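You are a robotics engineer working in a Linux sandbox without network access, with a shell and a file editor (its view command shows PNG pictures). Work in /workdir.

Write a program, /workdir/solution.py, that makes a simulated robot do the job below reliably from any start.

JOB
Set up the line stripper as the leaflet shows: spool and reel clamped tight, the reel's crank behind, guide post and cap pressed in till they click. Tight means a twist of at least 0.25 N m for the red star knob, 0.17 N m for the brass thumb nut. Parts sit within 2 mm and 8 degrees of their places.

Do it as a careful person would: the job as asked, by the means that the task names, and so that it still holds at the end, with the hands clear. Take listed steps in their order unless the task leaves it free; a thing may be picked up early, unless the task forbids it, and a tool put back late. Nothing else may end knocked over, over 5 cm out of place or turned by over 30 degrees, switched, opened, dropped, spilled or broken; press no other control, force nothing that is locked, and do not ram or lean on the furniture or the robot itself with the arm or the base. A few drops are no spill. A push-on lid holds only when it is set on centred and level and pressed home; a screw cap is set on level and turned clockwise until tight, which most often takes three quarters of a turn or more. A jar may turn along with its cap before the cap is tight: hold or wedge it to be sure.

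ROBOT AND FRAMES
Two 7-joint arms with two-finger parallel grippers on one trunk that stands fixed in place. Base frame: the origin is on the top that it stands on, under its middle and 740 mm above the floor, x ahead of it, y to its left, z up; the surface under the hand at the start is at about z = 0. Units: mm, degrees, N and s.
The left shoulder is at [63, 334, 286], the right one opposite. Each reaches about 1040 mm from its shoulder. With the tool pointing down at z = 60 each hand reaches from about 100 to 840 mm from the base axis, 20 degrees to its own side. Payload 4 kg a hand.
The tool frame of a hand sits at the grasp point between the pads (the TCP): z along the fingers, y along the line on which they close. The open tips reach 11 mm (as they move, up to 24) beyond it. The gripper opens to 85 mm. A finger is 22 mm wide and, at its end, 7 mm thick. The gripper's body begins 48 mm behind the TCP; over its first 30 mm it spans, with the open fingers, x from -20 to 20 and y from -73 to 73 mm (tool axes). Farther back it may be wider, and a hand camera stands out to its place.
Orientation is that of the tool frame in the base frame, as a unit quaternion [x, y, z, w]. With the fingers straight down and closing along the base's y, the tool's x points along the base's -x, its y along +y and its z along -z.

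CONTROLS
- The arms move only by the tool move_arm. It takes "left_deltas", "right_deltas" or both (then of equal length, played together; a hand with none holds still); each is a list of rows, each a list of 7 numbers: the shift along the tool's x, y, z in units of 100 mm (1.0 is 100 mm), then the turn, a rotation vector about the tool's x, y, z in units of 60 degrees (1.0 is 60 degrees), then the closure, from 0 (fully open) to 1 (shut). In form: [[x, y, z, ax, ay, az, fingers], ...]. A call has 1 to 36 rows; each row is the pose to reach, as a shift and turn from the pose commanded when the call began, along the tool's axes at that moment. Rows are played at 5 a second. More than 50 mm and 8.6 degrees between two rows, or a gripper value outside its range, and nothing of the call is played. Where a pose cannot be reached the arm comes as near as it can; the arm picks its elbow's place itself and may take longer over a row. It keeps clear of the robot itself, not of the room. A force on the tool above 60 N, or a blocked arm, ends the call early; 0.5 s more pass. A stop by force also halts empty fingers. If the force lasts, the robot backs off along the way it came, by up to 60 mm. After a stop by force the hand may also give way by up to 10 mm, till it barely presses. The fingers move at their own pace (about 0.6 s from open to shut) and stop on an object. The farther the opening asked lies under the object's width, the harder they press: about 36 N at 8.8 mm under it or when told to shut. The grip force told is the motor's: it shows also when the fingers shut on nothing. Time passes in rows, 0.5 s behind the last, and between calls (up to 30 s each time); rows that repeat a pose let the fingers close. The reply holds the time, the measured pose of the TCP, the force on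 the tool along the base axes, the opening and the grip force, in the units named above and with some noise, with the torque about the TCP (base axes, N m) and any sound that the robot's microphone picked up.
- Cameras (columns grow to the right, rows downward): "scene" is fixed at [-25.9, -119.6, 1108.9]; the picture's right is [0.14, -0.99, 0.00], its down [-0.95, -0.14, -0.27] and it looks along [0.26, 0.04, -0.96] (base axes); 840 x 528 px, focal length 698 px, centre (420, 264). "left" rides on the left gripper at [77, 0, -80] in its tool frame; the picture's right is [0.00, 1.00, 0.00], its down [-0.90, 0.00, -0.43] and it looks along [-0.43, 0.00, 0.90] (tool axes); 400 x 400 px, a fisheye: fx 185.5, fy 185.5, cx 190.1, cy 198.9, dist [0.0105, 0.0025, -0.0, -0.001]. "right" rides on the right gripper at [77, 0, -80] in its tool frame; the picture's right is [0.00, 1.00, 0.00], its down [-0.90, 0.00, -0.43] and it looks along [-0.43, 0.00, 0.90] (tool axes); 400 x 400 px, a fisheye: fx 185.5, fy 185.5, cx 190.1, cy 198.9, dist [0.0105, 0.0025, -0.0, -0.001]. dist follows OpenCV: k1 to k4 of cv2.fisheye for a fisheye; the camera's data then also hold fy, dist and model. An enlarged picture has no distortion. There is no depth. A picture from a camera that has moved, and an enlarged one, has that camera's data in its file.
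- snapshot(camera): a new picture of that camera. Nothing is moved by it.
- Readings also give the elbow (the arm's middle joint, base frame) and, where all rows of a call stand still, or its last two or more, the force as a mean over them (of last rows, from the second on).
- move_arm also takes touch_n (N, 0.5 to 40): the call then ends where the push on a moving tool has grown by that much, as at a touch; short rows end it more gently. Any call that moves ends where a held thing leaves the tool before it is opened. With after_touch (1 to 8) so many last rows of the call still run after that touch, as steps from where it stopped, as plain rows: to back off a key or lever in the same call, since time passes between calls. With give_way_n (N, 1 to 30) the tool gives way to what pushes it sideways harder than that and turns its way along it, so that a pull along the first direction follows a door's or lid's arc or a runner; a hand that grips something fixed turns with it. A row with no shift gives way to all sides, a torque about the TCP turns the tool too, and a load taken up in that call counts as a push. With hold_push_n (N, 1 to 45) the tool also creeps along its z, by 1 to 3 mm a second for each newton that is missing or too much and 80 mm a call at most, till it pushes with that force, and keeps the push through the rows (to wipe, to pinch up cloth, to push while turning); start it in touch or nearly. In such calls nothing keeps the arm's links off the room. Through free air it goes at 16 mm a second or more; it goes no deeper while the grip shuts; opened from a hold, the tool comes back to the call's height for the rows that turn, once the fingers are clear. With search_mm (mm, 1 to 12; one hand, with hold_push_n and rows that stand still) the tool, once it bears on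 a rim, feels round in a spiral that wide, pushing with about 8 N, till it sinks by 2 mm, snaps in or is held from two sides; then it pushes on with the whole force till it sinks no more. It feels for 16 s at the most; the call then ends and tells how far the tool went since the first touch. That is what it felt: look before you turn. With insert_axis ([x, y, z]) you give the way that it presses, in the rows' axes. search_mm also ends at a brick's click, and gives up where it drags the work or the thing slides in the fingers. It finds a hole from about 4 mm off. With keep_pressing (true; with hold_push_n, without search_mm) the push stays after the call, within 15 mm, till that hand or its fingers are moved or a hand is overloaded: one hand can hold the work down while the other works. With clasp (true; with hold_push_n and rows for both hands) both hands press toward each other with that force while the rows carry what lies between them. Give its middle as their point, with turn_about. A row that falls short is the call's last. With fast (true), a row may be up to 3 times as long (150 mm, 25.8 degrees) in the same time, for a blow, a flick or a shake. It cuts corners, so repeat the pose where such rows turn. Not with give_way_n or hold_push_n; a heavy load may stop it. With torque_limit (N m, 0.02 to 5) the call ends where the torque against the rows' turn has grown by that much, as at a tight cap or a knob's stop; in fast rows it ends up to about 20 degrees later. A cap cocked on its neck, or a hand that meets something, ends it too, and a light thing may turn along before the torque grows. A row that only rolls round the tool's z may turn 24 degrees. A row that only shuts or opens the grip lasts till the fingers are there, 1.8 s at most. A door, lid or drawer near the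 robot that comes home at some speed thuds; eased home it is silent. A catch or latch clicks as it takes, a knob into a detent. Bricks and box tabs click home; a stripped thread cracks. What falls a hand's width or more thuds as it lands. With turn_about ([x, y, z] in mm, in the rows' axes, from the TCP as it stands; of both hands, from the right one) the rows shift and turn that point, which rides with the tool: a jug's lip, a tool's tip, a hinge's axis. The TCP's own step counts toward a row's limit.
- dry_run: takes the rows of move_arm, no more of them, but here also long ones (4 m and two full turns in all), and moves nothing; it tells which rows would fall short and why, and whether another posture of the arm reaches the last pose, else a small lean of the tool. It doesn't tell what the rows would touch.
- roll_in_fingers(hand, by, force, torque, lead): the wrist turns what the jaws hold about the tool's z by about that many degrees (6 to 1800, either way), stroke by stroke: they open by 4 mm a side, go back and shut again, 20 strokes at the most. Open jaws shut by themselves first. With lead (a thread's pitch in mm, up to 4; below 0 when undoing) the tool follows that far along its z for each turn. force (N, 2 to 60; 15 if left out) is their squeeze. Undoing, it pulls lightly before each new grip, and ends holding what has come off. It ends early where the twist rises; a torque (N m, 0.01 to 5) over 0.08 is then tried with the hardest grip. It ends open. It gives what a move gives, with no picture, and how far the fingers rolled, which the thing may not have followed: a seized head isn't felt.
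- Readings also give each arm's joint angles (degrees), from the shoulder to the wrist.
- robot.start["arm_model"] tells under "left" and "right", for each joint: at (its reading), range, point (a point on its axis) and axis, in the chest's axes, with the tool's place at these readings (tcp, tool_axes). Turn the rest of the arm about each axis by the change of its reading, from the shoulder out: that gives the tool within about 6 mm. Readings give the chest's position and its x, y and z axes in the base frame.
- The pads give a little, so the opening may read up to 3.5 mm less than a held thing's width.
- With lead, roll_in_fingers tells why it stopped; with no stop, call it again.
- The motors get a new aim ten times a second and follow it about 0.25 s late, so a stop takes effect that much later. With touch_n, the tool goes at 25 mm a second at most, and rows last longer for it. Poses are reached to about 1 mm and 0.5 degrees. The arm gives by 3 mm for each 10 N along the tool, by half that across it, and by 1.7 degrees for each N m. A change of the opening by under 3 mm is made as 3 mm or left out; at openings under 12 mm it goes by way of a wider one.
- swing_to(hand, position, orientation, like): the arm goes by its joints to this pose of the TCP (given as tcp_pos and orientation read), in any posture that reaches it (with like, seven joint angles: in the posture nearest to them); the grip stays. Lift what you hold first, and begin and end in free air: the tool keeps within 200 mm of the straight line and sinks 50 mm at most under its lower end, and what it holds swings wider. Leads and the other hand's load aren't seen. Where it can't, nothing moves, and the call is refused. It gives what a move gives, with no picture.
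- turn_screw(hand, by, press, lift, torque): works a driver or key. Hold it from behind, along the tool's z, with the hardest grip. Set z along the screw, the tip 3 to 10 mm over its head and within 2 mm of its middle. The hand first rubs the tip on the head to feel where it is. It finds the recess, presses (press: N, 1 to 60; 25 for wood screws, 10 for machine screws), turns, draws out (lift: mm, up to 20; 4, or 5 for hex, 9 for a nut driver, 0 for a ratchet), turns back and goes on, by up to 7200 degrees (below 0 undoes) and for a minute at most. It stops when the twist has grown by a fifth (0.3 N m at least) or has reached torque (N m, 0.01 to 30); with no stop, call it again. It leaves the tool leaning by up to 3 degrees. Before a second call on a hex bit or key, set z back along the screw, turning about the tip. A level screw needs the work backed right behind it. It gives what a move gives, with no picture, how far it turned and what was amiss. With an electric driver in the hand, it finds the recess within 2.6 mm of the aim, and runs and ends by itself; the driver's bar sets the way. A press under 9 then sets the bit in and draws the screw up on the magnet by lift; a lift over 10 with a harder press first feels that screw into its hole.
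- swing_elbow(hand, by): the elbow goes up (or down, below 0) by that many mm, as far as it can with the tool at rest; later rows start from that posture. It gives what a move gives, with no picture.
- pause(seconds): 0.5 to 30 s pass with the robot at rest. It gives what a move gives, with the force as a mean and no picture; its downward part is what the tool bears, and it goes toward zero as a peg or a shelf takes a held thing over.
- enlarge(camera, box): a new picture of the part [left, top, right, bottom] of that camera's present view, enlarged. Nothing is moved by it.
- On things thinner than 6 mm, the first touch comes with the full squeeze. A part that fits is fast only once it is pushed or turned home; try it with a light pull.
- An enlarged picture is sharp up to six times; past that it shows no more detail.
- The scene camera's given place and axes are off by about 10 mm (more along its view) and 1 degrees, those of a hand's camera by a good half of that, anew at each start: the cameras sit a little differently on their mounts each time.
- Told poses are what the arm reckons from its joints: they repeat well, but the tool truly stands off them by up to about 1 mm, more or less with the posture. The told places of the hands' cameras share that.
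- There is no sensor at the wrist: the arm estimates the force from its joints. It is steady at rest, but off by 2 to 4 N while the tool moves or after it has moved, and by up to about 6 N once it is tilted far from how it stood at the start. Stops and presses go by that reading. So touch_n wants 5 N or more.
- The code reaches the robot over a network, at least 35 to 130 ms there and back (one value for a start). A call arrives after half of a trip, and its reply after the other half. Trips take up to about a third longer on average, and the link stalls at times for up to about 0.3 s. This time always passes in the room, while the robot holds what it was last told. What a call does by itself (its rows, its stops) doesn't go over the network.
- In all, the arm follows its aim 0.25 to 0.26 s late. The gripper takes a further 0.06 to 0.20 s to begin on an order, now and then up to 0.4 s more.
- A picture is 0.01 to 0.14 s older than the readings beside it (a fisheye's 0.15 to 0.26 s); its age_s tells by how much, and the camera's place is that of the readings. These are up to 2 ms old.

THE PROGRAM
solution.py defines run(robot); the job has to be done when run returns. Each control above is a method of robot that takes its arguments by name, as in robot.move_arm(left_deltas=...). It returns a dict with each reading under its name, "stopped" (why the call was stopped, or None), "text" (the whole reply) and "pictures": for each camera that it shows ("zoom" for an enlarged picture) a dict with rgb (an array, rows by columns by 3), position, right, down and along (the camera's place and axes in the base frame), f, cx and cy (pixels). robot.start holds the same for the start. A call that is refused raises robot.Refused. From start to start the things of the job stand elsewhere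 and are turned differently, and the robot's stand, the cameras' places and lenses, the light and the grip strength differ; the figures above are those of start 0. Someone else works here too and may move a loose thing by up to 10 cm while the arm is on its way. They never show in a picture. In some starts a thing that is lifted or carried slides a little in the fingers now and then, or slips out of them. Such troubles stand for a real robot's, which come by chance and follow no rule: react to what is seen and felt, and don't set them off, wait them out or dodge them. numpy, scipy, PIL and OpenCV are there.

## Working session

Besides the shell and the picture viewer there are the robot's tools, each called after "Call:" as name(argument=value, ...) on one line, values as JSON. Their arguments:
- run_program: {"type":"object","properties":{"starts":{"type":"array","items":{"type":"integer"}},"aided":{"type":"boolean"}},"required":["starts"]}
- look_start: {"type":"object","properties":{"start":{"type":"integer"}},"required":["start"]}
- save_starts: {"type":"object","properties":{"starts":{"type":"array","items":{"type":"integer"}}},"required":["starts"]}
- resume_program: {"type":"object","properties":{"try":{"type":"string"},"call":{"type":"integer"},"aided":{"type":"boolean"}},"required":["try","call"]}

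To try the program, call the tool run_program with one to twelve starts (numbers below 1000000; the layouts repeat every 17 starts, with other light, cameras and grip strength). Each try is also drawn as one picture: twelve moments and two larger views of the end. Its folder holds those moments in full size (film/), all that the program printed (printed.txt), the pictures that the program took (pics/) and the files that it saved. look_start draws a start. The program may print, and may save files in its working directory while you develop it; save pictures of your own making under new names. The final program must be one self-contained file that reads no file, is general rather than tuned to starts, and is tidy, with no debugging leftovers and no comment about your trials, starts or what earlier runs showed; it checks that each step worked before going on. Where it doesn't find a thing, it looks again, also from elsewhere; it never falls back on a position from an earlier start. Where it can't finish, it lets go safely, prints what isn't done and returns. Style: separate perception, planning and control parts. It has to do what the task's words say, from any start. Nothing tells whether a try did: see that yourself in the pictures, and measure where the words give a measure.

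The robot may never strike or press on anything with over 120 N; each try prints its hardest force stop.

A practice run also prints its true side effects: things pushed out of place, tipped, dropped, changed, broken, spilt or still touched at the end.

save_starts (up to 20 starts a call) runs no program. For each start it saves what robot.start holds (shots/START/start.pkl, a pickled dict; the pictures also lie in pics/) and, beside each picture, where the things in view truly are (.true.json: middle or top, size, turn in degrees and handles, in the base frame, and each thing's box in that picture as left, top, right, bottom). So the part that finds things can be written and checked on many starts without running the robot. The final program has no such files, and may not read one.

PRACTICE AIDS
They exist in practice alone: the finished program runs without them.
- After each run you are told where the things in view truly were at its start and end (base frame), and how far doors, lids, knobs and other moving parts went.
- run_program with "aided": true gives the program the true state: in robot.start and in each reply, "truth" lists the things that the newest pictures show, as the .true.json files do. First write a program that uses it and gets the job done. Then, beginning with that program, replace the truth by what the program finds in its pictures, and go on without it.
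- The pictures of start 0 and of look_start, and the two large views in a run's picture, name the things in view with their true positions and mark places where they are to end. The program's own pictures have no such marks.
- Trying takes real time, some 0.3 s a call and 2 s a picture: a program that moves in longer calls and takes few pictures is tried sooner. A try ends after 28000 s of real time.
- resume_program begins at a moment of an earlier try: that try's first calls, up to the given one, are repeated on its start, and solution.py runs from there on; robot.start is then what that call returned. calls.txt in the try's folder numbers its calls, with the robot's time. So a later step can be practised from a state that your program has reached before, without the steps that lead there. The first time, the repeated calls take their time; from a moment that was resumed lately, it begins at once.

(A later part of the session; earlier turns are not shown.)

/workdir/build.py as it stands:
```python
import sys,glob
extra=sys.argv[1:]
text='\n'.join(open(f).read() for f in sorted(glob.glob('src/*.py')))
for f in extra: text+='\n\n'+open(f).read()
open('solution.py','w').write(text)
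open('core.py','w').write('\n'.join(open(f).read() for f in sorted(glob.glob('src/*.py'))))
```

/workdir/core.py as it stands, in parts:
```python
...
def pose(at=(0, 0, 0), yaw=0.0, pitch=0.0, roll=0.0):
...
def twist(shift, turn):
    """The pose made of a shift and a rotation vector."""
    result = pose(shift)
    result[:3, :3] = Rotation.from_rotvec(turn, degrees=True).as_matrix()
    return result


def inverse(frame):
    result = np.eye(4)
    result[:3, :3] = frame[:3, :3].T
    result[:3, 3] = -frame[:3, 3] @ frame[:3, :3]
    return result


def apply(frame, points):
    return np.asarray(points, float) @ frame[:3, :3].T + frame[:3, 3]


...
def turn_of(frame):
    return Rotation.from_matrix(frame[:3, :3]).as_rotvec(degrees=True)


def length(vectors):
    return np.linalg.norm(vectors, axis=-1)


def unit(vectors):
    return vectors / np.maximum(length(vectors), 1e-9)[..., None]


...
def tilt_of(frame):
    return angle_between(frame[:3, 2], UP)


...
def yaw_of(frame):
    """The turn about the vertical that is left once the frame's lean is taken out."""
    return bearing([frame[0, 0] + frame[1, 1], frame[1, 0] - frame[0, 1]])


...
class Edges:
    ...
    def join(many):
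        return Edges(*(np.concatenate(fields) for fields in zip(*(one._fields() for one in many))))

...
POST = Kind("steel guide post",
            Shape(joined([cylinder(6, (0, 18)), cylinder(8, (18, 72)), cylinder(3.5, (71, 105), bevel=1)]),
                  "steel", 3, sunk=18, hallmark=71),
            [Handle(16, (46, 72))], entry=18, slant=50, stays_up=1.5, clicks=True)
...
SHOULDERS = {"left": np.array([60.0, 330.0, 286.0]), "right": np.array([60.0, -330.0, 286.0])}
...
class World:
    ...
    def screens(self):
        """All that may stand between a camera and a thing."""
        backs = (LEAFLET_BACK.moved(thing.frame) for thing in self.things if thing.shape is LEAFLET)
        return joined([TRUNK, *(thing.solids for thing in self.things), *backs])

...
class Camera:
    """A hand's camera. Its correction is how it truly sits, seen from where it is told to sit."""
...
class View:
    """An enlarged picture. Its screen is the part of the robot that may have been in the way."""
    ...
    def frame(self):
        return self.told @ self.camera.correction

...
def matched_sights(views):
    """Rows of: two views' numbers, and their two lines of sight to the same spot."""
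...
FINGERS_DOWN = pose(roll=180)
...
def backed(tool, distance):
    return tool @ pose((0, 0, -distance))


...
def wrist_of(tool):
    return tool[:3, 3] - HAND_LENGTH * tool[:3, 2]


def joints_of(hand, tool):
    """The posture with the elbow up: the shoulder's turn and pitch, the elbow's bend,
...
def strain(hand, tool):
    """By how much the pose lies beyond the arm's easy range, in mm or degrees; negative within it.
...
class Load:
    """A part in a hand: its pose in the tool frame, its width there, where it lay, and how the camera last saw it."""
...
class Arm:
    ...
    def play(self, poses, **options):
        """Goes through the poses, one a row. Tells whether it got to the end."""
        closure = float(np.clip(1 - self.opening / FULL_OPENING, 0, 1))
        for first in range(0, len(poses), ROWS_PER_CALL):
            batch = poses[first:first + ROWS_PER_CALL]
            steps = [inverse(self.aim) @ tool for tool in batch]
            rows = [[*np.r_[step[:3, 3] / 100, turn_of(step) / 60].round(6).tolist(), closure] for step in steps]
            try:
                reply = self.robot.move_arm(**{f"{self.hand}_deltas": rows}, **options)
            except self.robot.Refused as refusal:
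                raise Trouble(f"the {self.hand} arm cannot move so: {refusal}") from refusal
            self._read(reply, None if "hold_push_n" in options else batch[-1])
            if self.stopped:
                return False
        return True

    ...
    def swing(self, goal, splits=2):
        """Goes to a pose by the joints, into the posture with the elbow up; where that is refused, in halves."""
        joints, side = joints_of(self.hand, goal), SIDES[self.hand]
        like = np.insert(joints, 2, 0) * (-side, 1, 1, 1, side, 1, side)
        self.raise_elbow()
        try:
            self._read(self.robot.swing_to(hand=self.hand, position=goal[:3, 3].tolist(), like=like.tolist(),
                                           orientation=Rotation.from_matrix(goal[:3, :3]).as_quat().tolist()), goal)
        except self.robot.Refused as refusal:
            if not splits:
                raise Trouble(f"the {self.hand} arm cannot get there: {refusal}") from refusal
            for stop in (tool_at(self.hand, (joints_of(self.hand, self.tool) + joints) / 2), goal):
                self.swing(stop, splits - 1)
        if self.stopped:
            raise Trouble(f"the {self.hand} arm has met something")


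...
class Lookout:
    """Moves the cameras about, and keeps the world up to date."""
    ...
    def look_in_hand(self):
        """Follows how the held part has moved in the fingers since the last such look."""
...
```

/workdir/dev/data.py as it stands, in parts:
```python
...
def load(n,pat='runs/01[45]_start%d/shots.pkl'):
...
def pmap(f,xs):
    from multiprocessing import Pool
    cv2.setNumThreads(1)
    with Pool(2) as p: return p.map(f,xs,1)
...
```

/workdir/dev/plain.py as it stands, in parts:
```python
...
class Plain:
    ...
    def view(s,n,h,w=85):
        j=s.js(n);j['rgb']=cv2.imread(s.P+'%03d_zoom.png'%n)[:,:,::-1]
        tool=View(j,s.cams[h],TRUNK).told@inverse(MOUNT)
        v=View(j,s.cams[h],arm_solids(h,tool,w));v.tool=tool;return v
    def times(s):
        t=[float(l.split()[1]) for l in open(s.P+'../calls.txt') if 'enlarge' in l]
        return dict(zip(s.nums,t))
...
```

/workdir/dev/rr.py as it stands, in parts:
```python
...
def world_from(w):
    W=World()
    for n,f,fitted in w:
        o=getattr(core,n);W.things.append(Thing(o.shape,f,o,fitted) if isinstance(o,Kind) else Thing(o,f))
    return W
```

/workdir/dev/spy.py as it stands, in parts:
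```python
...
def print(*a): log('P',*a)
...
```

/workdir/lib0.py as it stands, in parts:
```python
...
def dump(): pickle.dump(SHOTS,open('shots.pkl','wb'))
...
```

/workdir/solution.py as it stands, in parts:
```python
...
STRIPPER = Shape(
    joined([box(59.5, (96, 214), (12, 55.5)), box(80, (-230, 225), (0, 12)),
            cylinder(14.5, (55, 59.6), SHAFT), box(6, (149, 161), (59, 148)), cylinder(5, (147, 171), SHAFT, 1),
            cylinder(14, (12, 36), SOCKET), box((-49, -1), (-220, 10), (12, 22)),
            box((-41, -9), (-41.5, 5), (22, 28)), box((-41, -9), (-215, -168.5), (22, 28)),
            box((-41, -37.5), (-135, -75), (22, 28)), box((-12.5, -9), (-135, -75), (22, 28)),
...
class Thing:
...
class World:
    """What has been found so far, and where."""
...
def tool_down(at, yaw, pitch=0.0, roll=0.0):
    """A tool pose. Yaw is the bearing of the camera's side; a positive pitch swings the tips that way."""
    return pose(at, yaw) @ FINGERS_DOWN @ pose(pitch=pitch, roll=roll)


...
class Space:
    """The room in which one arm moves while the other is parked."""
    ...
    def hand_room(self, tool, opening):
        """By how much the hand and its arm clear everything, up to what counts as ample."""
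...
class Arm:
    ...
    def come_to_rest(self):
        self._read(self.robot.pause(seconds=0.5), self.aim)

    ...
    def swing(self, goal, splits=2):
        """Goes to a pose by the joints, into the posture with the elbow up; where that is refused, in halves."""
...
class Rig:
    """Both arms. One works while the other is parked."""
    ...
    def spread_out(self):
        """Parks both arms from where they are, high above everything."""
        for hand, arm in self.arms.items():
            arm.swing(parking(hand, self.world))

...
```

View /workdir/tmp/a.png

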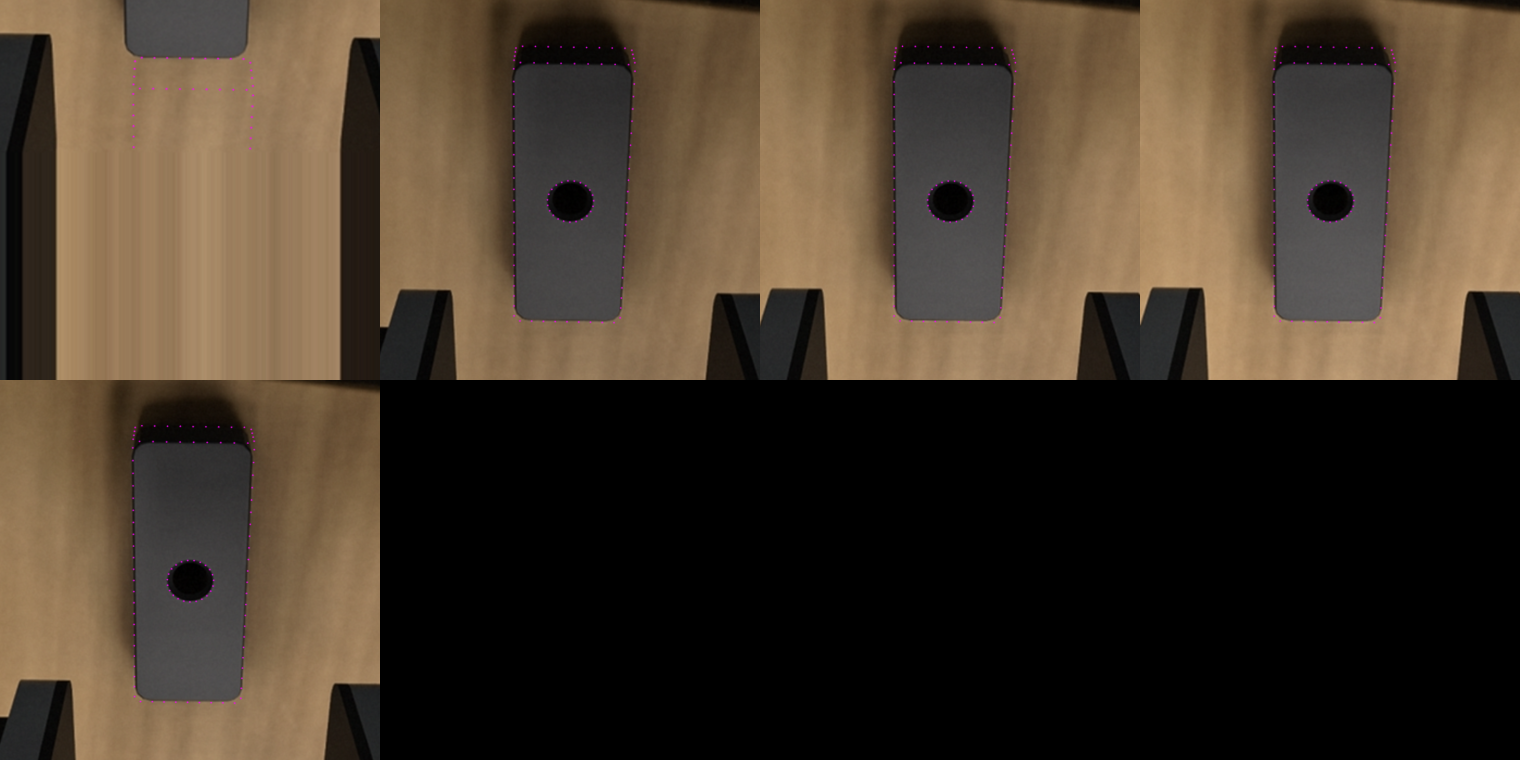

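```bash
cd /workdir && cat > tmp/cal1.py <<'E'
from dev.plain import *
def job(a):
    try: R=Plain(*a)
    except AssertionError as e: print(a,'wide',e);return
    S=R.S;print(a,S[:3,3],'%.2f'%yaw_of(S),*[f'{c.correction[:3,3]} {turn_of(c.correction)}' for c in R.cams.values()],flush=True)
if __name__=='__main__': pmap(job,[(28,s) for s in range(100,108)]+[(30,s) for s in range(108,116)])
E
timeout 570 ./py tmp/cal1.py; grep -n "def calibration_poses" -A22 src/e_planning.py
```

```text
(28, 100) [284.83 -99.28 -0. ] 0.11 [ 11.37 -4.63 -12.59] [-0.24 -0.02 0.15] [ 2.91 0.52 -4.51] [0.25 0.51 0.24]
(28, 101) [234.66 -50.21 -0. ] 0.07 [-1.27 -3.76 8.5 ] [ 0.44 -0.51 0.17] [-5.86 -4.33 1.25] [ 0.3 -0.18 0.48]
(28, 102) [285.1 0.18 0. ] 0.02 [ 4.22 -1.53 4.76] [ 0.06 -0.18 0.03] [2.61 5.74 0.07] [-0.2 0.12 0.21]
(28, 103) [285.25 100.14 -0. ] 0.13 [ 3.41 3.74 -7.46] [ 0.21 0.02 -0.13] [4.11 2.5 1.48] [ 0.07 -0.58 0.21]
(28, 104) [285.18 0.75 -0. ] 0.09 [ 3.31 -3.93 7.3 ] [-0.3 0.21 0.12] [-4.95 -7.68 -2.81] [-0.09 0.05 -0.27]
(28, 105) [284.84 -49.05 -0. ] 0.06 [0.24 1.14 1.22] [ 0.1 -0.12 -0.01] [-9.85 -3.48 13.81] [ 0.44 -0.64 -0.7 ]
(28, 106) [ 285.57 -200.13 -0. ] 0.06 [-1.56 -8.99 2.78] [-0.2 -0.02 -0.13] [ 1.21 -2.61 3.39] [0.31 0.06 0.11]
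(30, 108) [233.36 149.35 0. ] 0.20 [ 3.49 -1.35 7.76] [-0.05 -0.44 -0.08] [-4.94 1.98 -1.42] [ 0.22 -0.13 -0.61]
(28, 107) [285.11 100.43 -0. ] 0.11 [-0.05 2.27 -5.15] [-0.66 0.37 -0.5 ] [ 4.29 -2.31 6.97] [0.56 0.27 0.13]
(30, 109) [ 284.98 -100.22 -0. ] 0.12 [ 2.5 6.01 -5.65] [ 0.08 -0.23 -0.03] [-2.19 0.27 7.76] [-0.22 -0.08 0.14]
(30, 110) [285.88 -0.31 0. ] 0.05 [ 1.62 -4.45 8.7 ] [-0.67 0.07 0.03] [ 0.7 -0.03 -10.93] [0.61 0.03 0.25]
(30, 111) [ 285.2 -100.43 -0. ] 0.10 [3.21 0.55 7.21] [-1.22 -0.34 -0.34] [ 3.39 -4.8 7.99] [ 0.4 -0.27 0.03]
(30, 112) [284.88 100.23 -0. ] 0.02 [ 0.04 0.14 -3.49] [-0.08 -0.22 0.28] [-2.91 0.92 -5.92] [ 0.54 -0.19 0.19]
(30, 113) [284.48 100.25 -0. ] -0.00 [ 0.74 -3.14 7.51] [0.16 0.02 0.08] [-2.21 3.76 -9.93] [-0.34 -0.42 -0.52]
(30, 114) [ 285.24 -199.12 -0. ] 0.02 [ 6.11 -2.64 6.47] [ 0.66 0.21 -0.07] [ -2.21 1.02 -10.1 ] [-0.08 0.63 -0.1 ]
(30, 115) [ 235.52 -149.68 -0. ] -0.15 [-6.19 -0.61 -0.48] [0.38 0.03 0.56] [-4.12 -3.15 -8. ] [ 0.03 -0. -0.06]
234:def calibration_poses(hand, aside):
235-    """Poses high over the middle of the table, turned and tilted differently."""
236-    side = SIDES[hand]
237-    stations = ((400, 200, 330, 40, 8, 0), (410, 140, 320, -10, 28, 0), (420, 40, 320, -40, -8, 12),
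238-                (380, 170, 320, -95, 28, 0), (330, 60, 330, -165, 0, 0), (420, 130, 320, -170, 12, -18))
239-    return [tool_down((x, (y + aside) * side, z), yaw * side, pitch, roll * side)
240-            for x, y, z, yaw, pitch, roll in stations]
241-
242-
243-def viewpoint(space, screens, point, radius, distance, start, earlier=()):
244-    """The cost of, and a pose for, seeing the point: near the start, and unlike the earlier eyes."""
245-    options = []
246-    for yaw, pitch, aside, stretch in itertools.product(range(0, 360, 20), (0, -20, 20), (5, 25), (1, 1.3, 1.7)):
247-        tool = tool_down((0, 0, 0), yaw, pitch)
248-        sight = (tool @ pose(pitch=-aside))[:3, 2]
249-        tool[:3, 3] = point - stretch * distance * sight - tool[:3, :3] @ CAMERA_PLACE
250-        likeness = sum(max(0, 50 - angle_between(sight, point - eye)) for eye in earlier)
251-        way = 0.7 * swing_time(space.hand, start, tool)
252-        options.append((way + likeness / 2 + abs(pitch) / 20 + 10 * (stretch - 1), tool))
253-    spots = point + radius * np.r_[heading(np.arange(0, 360, 45)), [UP * 0]]
254-    best = (np.inf, None)
255-    for cost, tool in sorted(options, key=lambda option: option[0]):
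256-        if cost >= best[0]:
```

```bash
cd /workdir && cat > tmp/cal2.py <<'E'
from dev.plain import *
def job(a):
    R=Plain(*a);wide=R.nums[:44]
    for c in R.cams.values(): c.correction=pose()
    views=[R.view(n,'left' if i<14 or i>=36 else 'right') for i,n in enumerate(wide)]
    M=matched_sights(views)
    pickle.dump((M,np.array([v.told for v in views]),[0 if v.camera.hand=='left' else 1 for v in views]),open('tmp/match_%d.pkl'%a[1],'wb'))
if __name__=='__main__': pmap(job,[(28,s) for s in range(100,108)]+[(30,s) for s in range(108,116)])
E
timeout 570 ./py tmp/cal2.py; cat > tmp/cal3.py <<'E'
from dev.plain import *
def make(st):
    M,told,own=pickle.load(open('tmp/match_%d.pkl'%st,'rb'))
    def misses(values, matches):
        frames = told @ np.array([twist(six[:3], six[3:]) for six in values.reshape(-1, 6)])[own]
        first, second = frames[matches[:, 0].astype(int)], frames[matches[:, 1].astype(int)]
        a = np.einsum("nij,nj->ni", first[:, :3, :3], matches[:, 2:5])
        b = np.einsum("nij,nj->ni", second[:, :3, :3], matches[:, 5:8])
        normal, base = np.cross(a, b), second[:, :3, 3] - first[:, :3, 3]
        sine = length(normal) + 1e-9
        ranges = np.array([(np.cross(base, sight) * normal).sum(axis=1) for sight in (b, a)]) / sine ** 2
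        in_pixels = (base * normal).sum(axis=1) / sine / length(ranges.T) * 327.2
        return in_pixels, (sine > 0.12) & (ranges > 170).all(axis=0) & (ranges < 900).all(axis=0)
    miss,pl=misses(np.zeros(12),M);M=M[pl&(abs(miss)<20)]
    def solve(M,values=np.zeros(12),nf=15,scales=(4,1.5,.5,.3)):
        def errors(values, matches, scale):
            miss = misses(values, matches)[0]
            return np.r_[np.sign(miss) * scale * np.sqrt(np.log1p((miss / scale) ** 2)), 0.02 * values]
        for scale in scales:
            r=least_squares(errors, values, args=(M, scale), x_scale="jac", max_nfev=nf);values=r.x
        return values,r
    return M,told,np.array(own),misses,solve
if __name__=='__main__':
  for st in (108,109,112):
    M,told,own,misses,solve=make(st);v,r=solve(M);print(st,len(M),v,r.cost,r.nfev)
    v2,r=solve(M,v,200,(.3,));print('   conv',v2,r.cost,r.nfev)
    o=own[M[:,:2].astype(int)]
    v3,r=solve(M[o[:,0]==o[:,1]],v,100,(.5,.3));print('   same',v3,(o.sum(1)==0).sum(),(o.sum(1)==1).sum(),(o.sum(1)==2).sum())
    m=abs(misses(v2,M)[0])
    print('   ',' '.join('%d:%d/%.2f'%(k,s.sum(),np.median(m[s]) if s.any() else 0) for k in range(22) for s in [((M[:,:2]//2)==k).any(axis=1)&(m<2)]))
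    if st==108: print(told[::2,:3,3].round())
E
timeout 570 ./py tmp/cal3.py
```

```text
108 5204 [ 3.49 -1.35 7.76 -0.05 -0.44 -0.08 -4.94 1.98 -1.42 0.22 -0.13 -0.61] 457.161831793181 15
 conv [ 3.49 -1.35 7.76 -0.05 -0.44 -0.08 -4.94 1.98 -1.42 0.22 -0.13 -0.61] 457.16182934241044 2
 same [ 3.85 -0.77 8.76 0.02 -0.47 0.07 -4.74 1.21 -1.39 0.13 -0.18 -0.41] 1576 1917 1711
 0:350/0.32 1:458/0.27 2:629/0.57 3:645/0.33 4:730/0.42 5:458/0.63 6:409/0.40 7:322/0.31 8:229/0.28 9:415/0.27 10:546/0.27 11:631/0.33 12:537/0.56 13:424/0.34 14:250/0.55 15:788/0.35 16:232/0.25 17:141/0.49 18:144/0.47 19:365/0.46 20:44/0.83 21:33/1.23
[[ 426. 281. 500.]
 [ 448. 242. 420.]
 [ 439. 136. 427.]
 [ 476. -27. 387.]
 [ 379. 140. 426.]
 [ 257. 39. 410.]
 [ 366. 94. 410.]
 [ 426. -282. 500.]
 [ 449. -242. 419.]
 [ 440. -136. 426.]
 [ 475. 27. 387.]
 [ 380. -140. 426.]
 [ 258. -39. 410.]
 [ 366. -95. 409.]
 [ 260. -2. 390.]
 [ 415. -1. 428.]
 [ 397. -332. 428.]
 [ 313. -107. 304.]
 [ 311. 105. 305.]
 [ 516. 185. 390.]
 [ 515. 486. 390.]
 [ 246. 538. 390.]]
109 5596 [ 2.5 6.01 -5.65 0.08 -0.23 -0.03 -2.19 0.27 7.76 -0.22 -0.08 0.14] 458.4303864214915 11
 conv [ 2.5 6.01 -5.65 0.08 -0.23 -0.03 -2.19 0.27 7.76 -0.22 -0.08 0.14] 458.4303856327038 2
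 same [ 2.59 6.1 -5.93 0.09 -0.24 0.02 -2.52 -0.91 6.24 -0.35 -0.02 0.08] 2241 1696 1659
 0:364/0.26 1:466/0.22 2:587/0.16 3:700/0.20 4:747/0.18 5:481/0.26 6:344/0.27 7:380/0.32 8:426/0.23 9:655/0.28 10:616/0.25 11:692/0.37 12:396/0.35 13:303/0.37 14:260/0.32 15:335/0.33 16:28/0.31 17:28/0.27 18:280/0.37 19:841/0.17 20:214/0.22 21:57/0.48
112 5415 [ 0.04 0.14 -3.49 -0.08 -0.22 0.28 -2.91 0.92 -5.92 0.54 -0.19 0.19] 381.10492687096865 7
 conv [ 0.04 0.14 -3.49 -0.08 -0.22 0.28 -2.91 0.92 -5.92 0.54 -0.19 0.19] 381.1049263604114 2
 same [-0.01 0.41 -3.23 -0.05 -0.21 0.32 -3.01 0.77 -6.12 0.52 -0.18 0.23] 1638 1609 2168
 0:394/0.21 1:460/0.17 2:643/0.19 3:518/0.17 4:627/0.21 5:384/0.35 6:332/0.23 7:330/0.25 8:386/0.17 9:594/0.13 10:776/0.14 11:778/0.13 12:487/0.27 13:329/0.29 14:335/0.30 15:763/0.14 16:203/0.15 17:113/0.41 18:341/0.21 19:288/0.20 20:39/0.32 21:66/0.23
```

```bash
cd /workdir && sed -n 1,135p src/e_planning.py; timeout 500 ./py dev/plain.py 30 109 1400 1750 10 160
```

```text
# ======================================================================================
# Planning: reach, clearance, routes and viewpoints
# ======================================================================================

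FINGERS_DOWN = pose(roll=180)
WRIST_RANGE = (251.0, 724.0)
LINK_RADIUS = 55.0
AMPLE_ROOM = 20.0
# Degrees of care: clear of things; also well clear of the other hand; also of where a part may have been pushed to.
BARE, USUAL, WARY = range(3)


def tool_down(at, yaw, pitch=0.0, roll=0.0):
    """A tool pose. Yaw is the bearing of the camera's side; a positive pitch swings the tips that way."""
    return pose(at, yaw) @ FINGERS_DOWN @ pose(pitch=pitch, roll=roll)


def backed(tool, distance):
    return tool @ pose((0, 0, -distance))


def parking(hand, world):
    """Where an idle hand waits: high up, and well to the side of the stripper once that is found."""
    aside = 280.0
    if world.stripper:
        aside = max(SIDES[hand] * world.stripper.frame[1, 3] + 460, 480 if hand == "left" else 0)
    return tool_down((350, aside * SIDES[hand], 420), 0)


def wrist_of(tool):
    return tool[:3, 3] - HAND_LENGTH * tool[:3, 2]


def joints_of(hand, tool):
    """The posture with the elbow up: the shoulder's turn and pitch, the elbow's bend,
    the forearm's roll, the wrist's bend and the hand's roll."""
    def corner(side, other_side, opposite):
        return math.degrees(math.acos(max(-1, min(1, (side ** 2 + other_side ** 2 - opposite ** 2)
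                                                  / (2 * side * other_side)))))

    x, y, z = wrist_of(tool) - SHOULDERS[hand]
    span, turn = math.hypot(x, y, z), bearing((x, y))
    pitch = bearing((z, math.hypot(x, y))) - corner(UPPER_ARM, span, FOREARM)
    bend = 180 - corner(UPPER_ARM, FOREARM, span)
    wrist = pose(yaw=turn, pitch=pitch + bend).T @ tool
    return np.array([turn, pitch, bend, bearing(wrist[:2, 2]), bearing((wrist[2, 2], math.hypot(*wrist[:2, 2]))),
                     bearing((wrist[2, 0], -wrist[2, 1]))])


def elbow_at(hand, joints):
    return pose(SHOULDERS[hand], *joints[:2]) @ pose(UP * UPPER_ARM, 0, joints[2])


def tool_at(hand, joints):
    return elbow_at(hand, joints) @ pose(UP * FOREARM, *joints[3:5]) @ pose(UP * HAND_LENGTH, joints[5] + 180)


def swing_time(hand, start, goal):
    return float(np.abs(joints_of(hand, goal) - joints_of(hand, start)).max()) / 20


def strain(hand, tool):
    """By how much the pose lies beyond the arm's easy range, in mm or degrees; negative within it.
    A nearly straight wrist on a far twisted forearm is a singular posture."""
    x, y, z = wrist_of(tool) - SHOULDERS[hand]
    span = math.hypot(x, y, z)
    turn, _, _, twisted, bent, rolled = np.abs(joints_of(hand, tool))
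    return max(WRIST_RANGE[0] - span, span - WRIST_RANGE[1], 150 - math.hypot(x, y),
               turn - 125, twisted - min(110, 35 + 1.5 * bent), bent - 108, 8 - bent, rolled - 163)


def reaches(hand, tool):
    return strain(hand, tool) <= 0


def drawn_in(hand, tool):
    """The pose shifted level, toward or away from the shoulder, until the wrist is within its range."""
    span = wrist_of(tool) - SHOULDERS[hand]
    allowed = np.clip(length(span), WRIST_RANGE[0] + 0.1, WRIST_RANGE[1] - 0.1)
    outward = span * (1, 1, 0)
    return shifted(tool, unit(outward) * np.sqrt(max(allowed ** 2 - span[2] ** 2, 0)) - outward)


def arm_solids(hand, tool, opening=FULL_OPENING):
    def link(start, end):
        return cylinder(LINK_RADIUS, (-40, length(end - start) + 40)).moved(twist(start, lean_of(end - start)))

    elbow, wrist = elbow_at(hand, joints_of(hand, tool))[:3, 3], wrist_of(tool)
    return joined([link(SHOULDERS[hand], elbow), link(elbow, wrist), link(apply(tool, (0, 0, -240)), wrist),
                   *(solids.moved(tool) for solids, _ in hand_solids(round(opening)))])


@dataclass
class Load:
    """A part in a hand: its pose in the tool frame, its width there, where it lay, and how the camera last saw it."""
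    part: Thing
    in_tool: np.ndarray
    width: float = 0.0
    origin: np.ndarray = None
    seen: Fit = None


@dataclass
class Route:
    """A straight way up, the stops of the swings across, and a straight way down."""
    up: list
    across: list
    down: list


class Space:
    """The room in which one arm moves while the other is parked."""

    def __init__(self, hand, world, care=USUAL):
        other, = set(SIDES) - {hand}
        parked = parking(other, world)
        self.hand = hand
        self.obstacles = world.obstacles + arm_solids(other, parked)
        if care >= USUAL:
            self.obstacles += cylinder(130, (-330, 60)).moved(parked)
        if care >= WARY:
            self.obstacles += joined(cylinder(part.shape.radius + 90, (0, part.solids.tops.max()), part.middle[:2])
                                     for part in world.loose())

    def hand_room(self, tool, opening):
        """By how much the hand and its arm clear everything, up to what counts as ample."""
        wrist, elbow = wrist_of(tool), elbow_at(self.hand, joints_of(self.hand, tool))[:3, 3]
        links = np.r_[np.linspace(elbow, wrist, 6), [wrist + 60 * tool[:3, 2]]]
        room = min(self.obstacles.distance(links).min() - LINK_RADIUS - 5, AMPLE_ROOM)
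        for points, middle, radius, margin in hand_points(round(opening)):
            near = self.obstacles.near(apply(tool, middle), radius + margin + room)
            if len(near.frames):
                room = min(room, near.distance(apply(tool, points)).min() - margin)
        return room
13
```

View /workdir/tmp/a.png

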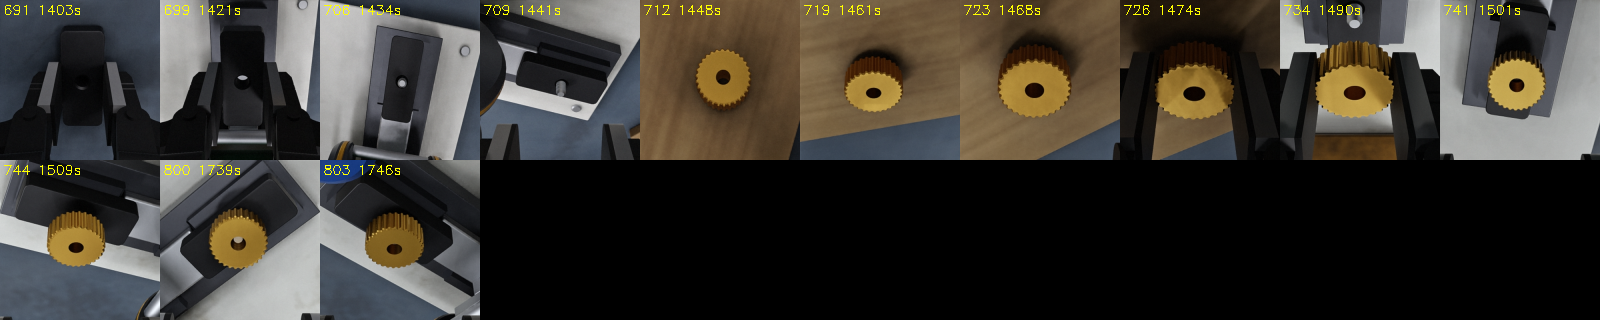

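```bash
cd /workdir && timeout 500 ./py dev/plain.py 30 109 1130 1405 10 160; cat > tmp/a109.py <<'E'
from dev.plain import *
R=Plain(30,109)
for n,t in R.times().items():
    if 1130<t<1405:
        T=R.view(n,'right').tool;G=backed(T,-55)
        print(n,t,T[:3,3].round(),'y%.0f t%.0f'%(yaw_of(T@FINGERS_DOWN),tilt_of(T@FINGERS_DOWN)),'| ahead',G[:3,3].round(),joints_of('right',G).round(),'%.0f'%length(wrist_of(G)-SHOULDERS['right']),'%.0f'%strain('right',G),'cam-shoulder %.0f'%length((apply(G,(85,0,-100))-SHOULDERS['right'])[:2]))
E
timeout 100 ./py tmp/a109.py;  awk '$2>1180 && $2<1330' runs/030_start109/calls.txt | tr '\n' ';' | sed 's/ s / /g; s/move_arm/m/g; s/swing_to/sw/g'
```

```text
23
569 1139.9 [ 242. -470. 92.] y65 t15 | ahead [ 248. -457. 39.] [ -52. 30. 142. 43. 20. -160.] 258 -3 cam-shoulder 225
572 1146.4 [ 248. -458. 39.] y65 t15 | ahead [ 253. -445. -14.] [-50. 43. 144. 92. 14. 153.] 247 36 cam-shoulder 227
580 1171.2 [ 259. -122. 96.] y-90 t15 | ahead [ 259. -136. 43.] [ 54. 34. 127. -16. 33. 159.] 343 -4 cam-shoulder 242
587 1184.0 [268. -66. 184.] y-100 t0 | ahead [268. -66. 129.] [ 52. 19. 122. -0. 39. 152.] 369 -11 cam-shoulder 264
590 1194.2 [292. -70. 150.] y60 t20 | ahead [283. -86. 98.] [ 51. 34. 107. -4. 58. -7.] 446 -50 cam-shoulder 442
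595 1201.5 [ 234. -493. 166.] y-120 t0 | ahead [ 234. -493. 111.] [-43. 12. 140. -0. 28. 77.] 273 -20 cam-shoulder 271
598 1209.7 [ 255. -505. 131.] y40 t20 | ahead [ 240. -517. 79.] [-24. 26. 135. -34. 33. -33.] 299 -25 cam-shoulder 291
602 1220.2 [ 229. -555. 84.] y-25 t25 | ahead [ 207. -545. 35.] [-45. 40. 120. -12. 45. -10.] 380 -37 cam-shoulder 368
605 1227.0 [ 208. -544. 35.] y-25 t25 | ahead [ 187. -535. -15.] [-47. 47. 124. -16. 34. -6.] 358 -26 cam-shoulder 347
613 1243.0 [ 117. -205. 45.] y60 t25 | ahead [ 105. -225. -5.] [ 63. 45. 145. 5. 16. -3.] 245 6 cam-shoulder 233
620 1252.8 [ 148. -152. 122.] y60 t20 | ahead [ 138. -169. 70.] [ 63. 27. 135. 1. 38. 1.] 296 -30 cam-shoulder 293
623 1257.1 [ 173. -228. 122.] y-20 t20 | ahead [ 155. -221. 70.] [ 20. 23. 149. 30. 26. 11.] 221 30 cam-shoulder 214
635 1277.6 [ 121. -208. 233.] y-30 t5 | ahead [ 117. -206. 178.] [ 54. -13. 145. 7. 49. 80.] 242 14 cam-shoulder 158
643 1291.1 [ 134. -205. 137.] y-0 t0 | ahead [ 134. -205. 82.] [ 59. 11. 157. 0. 12. 59.] 180 71 cam-shoulder 202
646 1296.0 [ 124. -144. 122.] y80 t20 | ahead [ 121. -163. 70.] [ 74. 27. 136. -4. 37. -3.] 292 -29 cam-shoulder 291
652 1310.8 [ 121. -208. 233.] y-30 t5 | ahead [ 116. -206. 178.] [ 54. -13. 145. 7. 49. 80.] 243 13 cam-shoulder 158
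660 1324.1 [ 134. -205. 137.] y0 t0 | ahead [ 134. -205. 82.] [ 59. 11. 157. -0. 11. 59.] 179 72 cam-shoulder 203
663 1329.1 [ 124. -144. 122.] y80 t20 | ahead [ 121. -163. 70.] [ 74. 27. 136. -4. 37. -3.] 293 -29 cam-shoulder 291
670 1353.3 [ 120. -211. 232.] y150 t5 | ahead [ 116. -209. 178.] [ 54. -14. 145. 7. 49. -101.] 241 16 cam-shoulder 160
678 1365.8 [ 169. -227. 157.] y160 t0 | ahead [ 169. -227. 102.] [ 43. 5. 154. 0. 21. -117.] 196 55 cam-shoulder 135
682 1381.9 [ 174. -227. 122.] y-20 t20 | ahead [ 156. -220. 71.] [ 21. 23. 149. 30. 27. 12.] 223 28 cam-shoulder 215
687 1396.9 [ 120. -211. 82.] y151 t5 | ahead [ 116. -209. 27.] [ 53. 35. 165. 165. 20. 97.] 143 108 cam-shoulder 159
691 1403.4 [ 117. -209. 28.] y150 t5 | ahead [ 112. -207. -27.] [ 55. 61. 167. 173. 48. 89.] 133 118 cam-shoulder 161
533 1181.1 m;534 1182.7 sw;535 1183.9 pause;536 1184.0 enlarge;537 1192.9 sw;538 1194.0 pause;539 1194.2 enlarge;540 1197.3 sw;541 1200.2 sw;542 1201.4 pause;543 1201.5 enlarge;544 1208.3 sw;545 1209.5 pause;546 1209.7 enlarge;547 1216.4 m;548 1218.8 sw;549 1220.0 pause;550 1220.2 enlarge;551 1225.1 m;552 1226.9 m;553 1227.0 enlarge;554 1229.8 m;555 1231.6 m;556 1234.0 sw;557 1236.5 sw;558 1238.8 sw;559 1241.5 m;560 1242.8 pause;561 1243.0 enlarge;562 1244.3 m;563 1247.1 m;564 1248.4 m;565 1250.1 m;566 1251.5 sw;567 1252.7 pause;568 1252.8 enlarge;569 1255.7 sw;570 1256.9 pause;571 1257.1 enlarge;572 1259.0 m;573 1261.4 sw;574 1263.9 sw;575 1265.0 pause;576 1265.8 m;577 1268.6 sw;578 1271.0 sw;579 1273.7 sw;580 1276.3 m;581 1277.5 pause;582 1277.6 enlarge;583 1278.8 m;584 1279.7 m;585 1281.3 m;586 1283.4 m;587 1285.7 sw;588 1289.8 m;589 1290.9 pause;590 1291.1 enlarge;591 1294.7 sw;592 1295.8 pause;593 1296.0 enlarge;594 1297.8 m;595 1300.8 m;596 1306.8 sw;597 1309.5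 m;598 1310.7 pause;599 1310.8 enlarge;600 1312.0 m;601 1312.8 m;602 1314.5 m;603 1316.5 m;604 1318.8 sw;605 1322.8 m;606 1324.0 pause;607 1324.1 enlarge;608 1327.8 sw;609 1328.9 pause;610 1329.1 enlarge;
```

View /workdir/tmp/a.png

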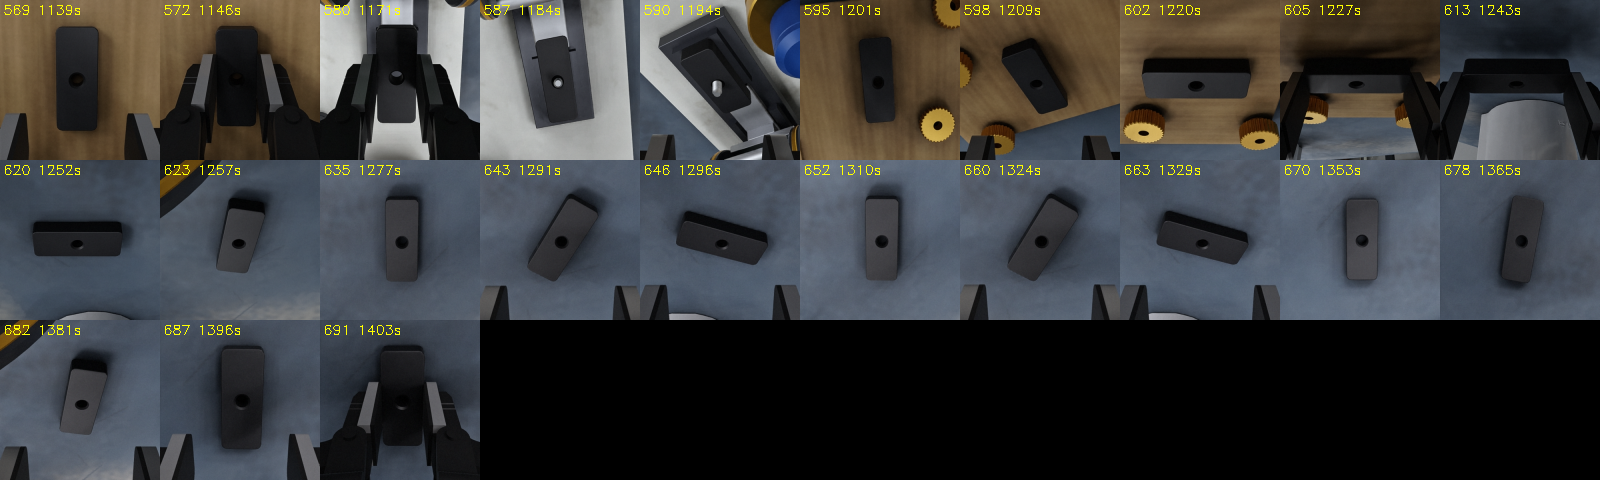

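```bash
cd /workdir && cp solution.py tmp/solution_028.py && cat > dev/short.py <<'E'
def run(robot):
    W=World([Thing(STRIPPER,pose((285,-100,0)))]);rig=Rig(robot,W);rig.spread_out();arm=rig.arms['left']
    for x,y,yaw,pitch in ((115,-208,-30,-5),(115,-208,150,5),(115,-195,-30,-5),(115,-180,-30,-5),(140,-208,-30,-5),(170,-240,-30,-5),(200,-290,0,0),(100,-160,0,-5),(106,-162,0,0)):
        G=tool_down((x,y,120),yaw,pitch)
        try:
            arm.swing(backed(G,230));arm.come_to_rest()
            r=robot.dry_run(left_deltas=[[0,0,z/100,0,0,0,0] for z in range(20,330,20)])
            print(x,y,yaw,pitch,'d%.0f'%length((G[:3,3]-SHOULDERS['right'])[:2]),'room %.0f'%min(Space('left',W).hand_room(backed(G,b),36) for b in (-50,0,100,200)),r['text'][:260])
        except Exception as e: print(x,y,'EXC',e)
E
python3 build.py dev/short.py
```

```text
(no output)
```

Call:
run_program(starts=[109], aided=true)

```text
start 109: the program ran to its end; ended at 65 s after 33 calls; force stops 0; side effects: none; picture: runs/031_start109/film.png
truly, at the start (base frame, mm): silver drive plate middle [376.0, 39.0, 14.0], turned -83.0 degrees; cream take-up spool middle [442.0, 206.0, 50.0], turned -27.0 degrees; black clamp disc middle [513.0, 312.0, 15.0], turned 121.0 degrees; brass guide roller middle [106.0, -162.0, 10.0], turned -177.0 degrees; small braid reel middle [330.0, -526.0, 59.0], turned -115.0 degrees; black foot clamp middle [247.0, -456.0, 15.0], turned -115.0 degrees; black foot clamp middle [206.0, -543.0, 15.0], turned -115.0 degrees; red star knob middle [62.0, 103.0, 8.0], turned 171.0 degrees; steel guide post middle [455.0, -93.0, 65.0], turned -92.0 degrees; blue roller cap middle [431.0, -250.0, 18.0], turned -172.0 degrees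; brass thumb nut middle [141.0, -558.0, 17.0], turned -108.0 degrees; brass thumb nut middle [182.0, -495.0, 17.0], turned -130.0 degrees; leaflet middle [598.0, -97.0, 133.0], turned -90.0 degrees; parts board middle [453.0, -163.0, 15.0], turned -92.0 degrees; parts board middle [264.0, -517.0, 8.0], turned -115.0 degrees
truly, at the end (base frame, mm): silver drive plate middle [376.0, 39.0, 14.0], turned -83.0 degrees; cream take-up spool middle [442.0, 206.0, 50.0], turned -27.0 degrees; black clamp disc middle [513.0, 312.0, 15.0], turned 121.0 degrees; brass guide roller middle [106.0, -162.0, 10.0], turned -177.0 degrees; small braid reel middle [330.0, -526.0, 59.0], turned -115.0 degrees; black foot clamp middle [247.0, -456.0, 15.0], turned -115.0 degrees; black foot clamp middle [206.0, -543.0, 15.0], turned -115.0 degrees; red star knob middle [62.0, 103.0, 8.0], turned 171.0 degrees; steel guide post middle [455.0, -93.0, 65.0], turned -92.0 degrees; blue roller cap middle [431.0, -250.0, 18.0], turned -172.0 degrees; brass thumb nut middle [141.0, -558.0, 17.0], turned -108.0 degrees; brass thumb nut middle [182.0, -495.0, 17.0], turned -130.0 degrees; parts board middle [264.0, -517.0, 8.0], turned -115.0 degrees
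115 -208 -30 -5 d134 room 11 left hand would fall short: row 4, 5, 6, 7, 8, 9, 10, 11, 12, 13, 14, 15, 16 (row 4: the arm would meet the other arm; short by 20.0 mm and 0.0 degrees; another posture of the arm reaches the last pose)
115 -208 150 5 d134 room 11 left hand would fall short: row 4, 5, 6, 7, 8, 9, 10, 11, 12, 13, 14, 15, 16 (row 4: the arm would meet the other arm; short by 20.0 mm and 0.0 degrees; another posture of the arm reaches the last pose)
115 -195 -30 -5 d146 room 20 every row is in reach
115 -180 -30 -5 d160 room 20 every row is in reach
140 -208 -30 -5 d146 room 20 every row is in reach
170 -240 -30 -5 d142 room 20 every row is in reach
200 -290 EXC the left arm cannot get there: it found no way there; nothing moved
100 -160 0 -5 d175 room 20 every row is in reach
106 -162 0 0 d174 room 8 every row is in reach
```

```bash
cd /workdir && python3 build.py && cat > dev/handset.py <<'E'
# collects in-hand sequences of the spy runs -> tmp/handset.pkl
from dev.rr import *
from dev.plain import Plain
out=[]
def item(v,tool,screens,truth):
    near=(screens+v.screen).near(tool[:3,3],200)
    return dict(pic=dict(rgb=cv2.imencode('.png',v.rgb)[1],position=v.told[:3,3],right=v.told[:3,0],down=v.told[:3,1],along=v.told[:3,2],f=v.focal,cx=v.centre[0]+.25,cy=v.centre[1]+.25),cam=(v.camera.correction,v.camera.balance),tool=tool,screen=v.screen,screens=screens.near(tool[:3,3],200),truth=truth)
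for d in [d for r in ('021','022','023','026') for d in sorted(glob.glob(f'runs/{r}_start*'))]:
    a=(int(d[5:8]),int(d.split('start')[1]));R=Run(*a);seq=None
    for e in R.events:
        if e[0]=='refit': w=world_from(e[4]);seq=None
        if e[0]!='hand': continue
        k=KINDS[e[1]];tool=e[4];v=R.view(e[3][0])
        if seq is None: seq=dict(id=a,kind=k.name,plan=inverse(tool)@e[2],looks=[],call=e[3][0]);out.append(seq)
        tr=[t for t in v.pic['truth'] if t['name']==k.name];m=apply(e[2],k.shape.middle)
        t=min(tr,key=lambda t:length(t['centre']-m)) if tr else None
        seq['looks'].append(item(v,tool,w.screens,t if t and length(t['centre']-m)<40 else None))
R=Plain(30,111);V=[R.view(n,'right',15) for n in (482,488,498,512)]
plan=inverse(V[0].tool)@pose((431.9,-108.1,12.4));plan[1,3]=0
out.append(dict(id=(30,111),call=0,kind=POST.name,plan=plan,looks=[item(v,v.tool,R.W.screens,dict(centre=apply(v.tool@plan,POST.shape.middle),tilt=tilt_of(v.tool@plan)) if i<2 else None) for i,v in enumerate(V)]))
pickle.dump(out,open('tmp/handset.pkl','wb'));print(len(out),Counter(s['kind'] for s in out))
E
timeout 550 ./py dev/handset.py; ls -la tmp/handset.pkl
cat > dev/handeval.py <<'E'
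# replays Lookout.look_in_hand on tmp/handset.pkl. args: tag [kindword] [camera noise mm]
from dev.data import *
import core,types
D=pickle.load(open('tmp/handset.pkl','rb'))
tag=sys.argv[1];word=sys.argv[2] if len(sys.argv)>2 else '';noise=float(sys.argv[3]) if len(sys.argv)>3 else 0
def mk(L,off):
    c=Camera.__new__(Camera);c.correction,c.balance=L['cam'];c.correction=c.correction@pose(off)
    return View(dict(L['pic'],rgb=cv2.imdecode(L['pic']['rgb'],1)),c,L['screen'])
_f=core.fit_in_hand;last=[]
def spy(*a): last.append(_f(*a));return last[-1]
core.fit_in_hand=spy
def job(i):
    s=D[i];k=KINDS[s['kind']];ld=Load(Thing(k.shape,pose(),k),s['plan']);rows=[];off=unit(np.random.default_rng(i).normal(size=3))*noise
    for L in s['looks']:
        v=mk(L,off);tool=L['tool'];N=types.SimpleNamespace;last.clear()
        arm=N(load=ld,tool=tool,held=tool@ld.in_tool,camera=N(close=lambda *a:v))
        Lookout.look_in_hand(N(rig=N(arm=arm,solids=None),world=N(without=lambda p:N(screens=L['screens']))))
        t=L['truth'];f=max(last);P=tool@ld.in_tool;m=k.shape.middle
        rows.append(dict(s=f.score,seen=f.middle-apply(s['plan'],m),sturn=turn_of(f.frame@inverse(s['plan'])),used=apply(ld.in_tool,m)-apply(s['plan'],m),turn=turn_of(ld.in_tool@inverse(s['plan'])),tilt=tilt_of(P),ptilt=tilt_of(tool@s['plan']),
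          true=t and apply(inverse(tool),t['centre'])-apply(s['plan'],m),err=t and apply(P,m)-t['centre'],ttilt=t and t['tilt']))
    return i,s['id'],s['call'],k.name.split()[-1],rows
if __name__=='__main__':
    res=pmap(job,[i for i,s in enumerate(D) if word in s['kind']]);pickle.dump(res,open(f'tmp/he_{tag}.pkl','wb'))
    by={}
    for i,a,c,k,rows in res:
        bad=False
        for j,r in enumerate(rows):
            if r['err'] is None: continue
            te=min(abs(r['tilt']-r['ttilt']),abs(180-r['tilt']-r['ttilt']));h=length(r['err'][:2])
            if j: by.setdefault(k,[]).append((h,abs(r['err'][2]),te,r['s'],rows[0]['s']));bad|=h>2.5 or te>4 or abs(r['err'][2])>3
        if bad:
            for j,r in enumerate(rows[:3]): print(i,a[1],k,j,'s%.2f'%r['s'],'seen',r['seen'].round(1),r['sturn'].round()[1:],'used',r['used'].round(1),r['turn'].round()[1:],'true',r['true'] if r['true'] is None else r['true'].round(1),'t%.0f/%s'%(r['tilt'],r['ttilt']))
    for k,x in by.items():
        x=np.array(x);print(k,len(x),'mean',x[:,:3].mean(0),'max',x[:,:3].max(0),'s2',np.percentile(x[:,3],(0,10,50)),'s1',np.percentile(x[:,4],(0,10,50)))
E
timeout 550 ./py dev/handeval.py old
```

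```text
436 Counter({'brass thumb nut': 71, 'black foot clamp': 67, 'red star knob': 45, 'silver drive plate': 38, 'small braid reel': 38, 'cream take-up spool': 37, 'steel guide post': 37, 'blue roller cap': 37, 'brass guide roller': 35, 'black clamp disc': 31})
-rw-r--r-- 1 agent agent 177504130 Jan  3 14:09 tmp/handset.pkl
156 44 cap 0 s0.60 seen [ 2.6 0. -2.3] [ 1. -0.] used [ 0.2 -0. 0. ] [0. 0.] true [ 0.4 -0.1 -0.5] t0/0
156 44 cap 1 s0.76 seen [-0.9 0.2 0.6] [-1. -0.] used [-3.2 -0. 2.9] [0. 0.] true [-0.2 -0.1 0.2] t0/0
235 54 reel 0 s0.29 seen [ 0.6 0.2 -0.6] [1. 1.] used [0. 0. 0.] [0. 0.] true [-0.6 4.7 0. ] t0/7
235 54 reel 1 s0.29 seen [ 0.6 0.2 -0.7] [1. 1.] used [0. 0. 0.] [0. 0.] true [-1. 4.8 -0.3] t0/6
435 111 post 0 s0.70 seen [-6. 0.6 2.6] [0. 0.] used [-3.9 0. 0. ] [0. 0.] true [-0. -0. 0.] t0/0.0
435 111 post 1 s0.66 seen [-5.2 0.5 2.8] [2. 0.] used [-3.2 0. 0.2] [0. 0.] true [-0. 0. 0.] t13/12.956434917781735
435 111 post 2 s0.66 seen [-5.3 0.4 0.9] [5. 0.] used [-3.3 0. -1.7] [4. 0.] true None t1/None
plate 30 mean [0.66 0.39 0.3 ] max [2.49 1.84 0.93] s2 [0.68 0.72 0.78] s1 [0.63 0.73 0.81]
spool 29 mean [0.59 0.3 0.19] max [1.54 0.88 0.69] s2 [0.5 0.59 0.65] s1 [0.54 0.68 0.72]
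disc 28 mean [0.55 0.29 0.34] max [1.16 1.32 1.71] s2 [0.68 0.72 0.81] s1 [0.67 0.71 0.8 ]
knob 37 mean [0.56 0.33 0.34] max [1.1 0.92 3.36] s2 [0.65 0.69 0.72] s1 [0.66 0.68 0.72]
post 29 mean [0.73 0.63 0.29] max [3.15 1.74 2.06] s2 [0.63 0.68 0.72] s1 [0.54 0.67 0.72]
roller 31 mean [0.56 0.39 0.23] max [1.29 0.7 0.91] s2 [0.62 0.73 0.77] s1 [0. 0.65 0.74]
cap 34 mean [0.73 0.41 0.26] max [3.03 2.71 0.93] s2 [0.66 0.67 0.74] s1 [0.58 0.63 0.71]
reel 25 mean [0.77 0.33 0.52] max [4.95 0.99 5.84] s2 [0.29 0.45 0.48] s1 [0. 0.37 0.52]
clamp 64 mean [0.59 0.3 0.29] max [2.23 1.3 2.74] s2 [0.63 0.66 0.71] s1 [0.55 0.63 0.71]
nut 64 mean [0.55 0.35 0.31] max [1.88 1.07 1.8 ] s2 [0.62 0.72 0.75] s1 [0. 0.67 0.73]
```

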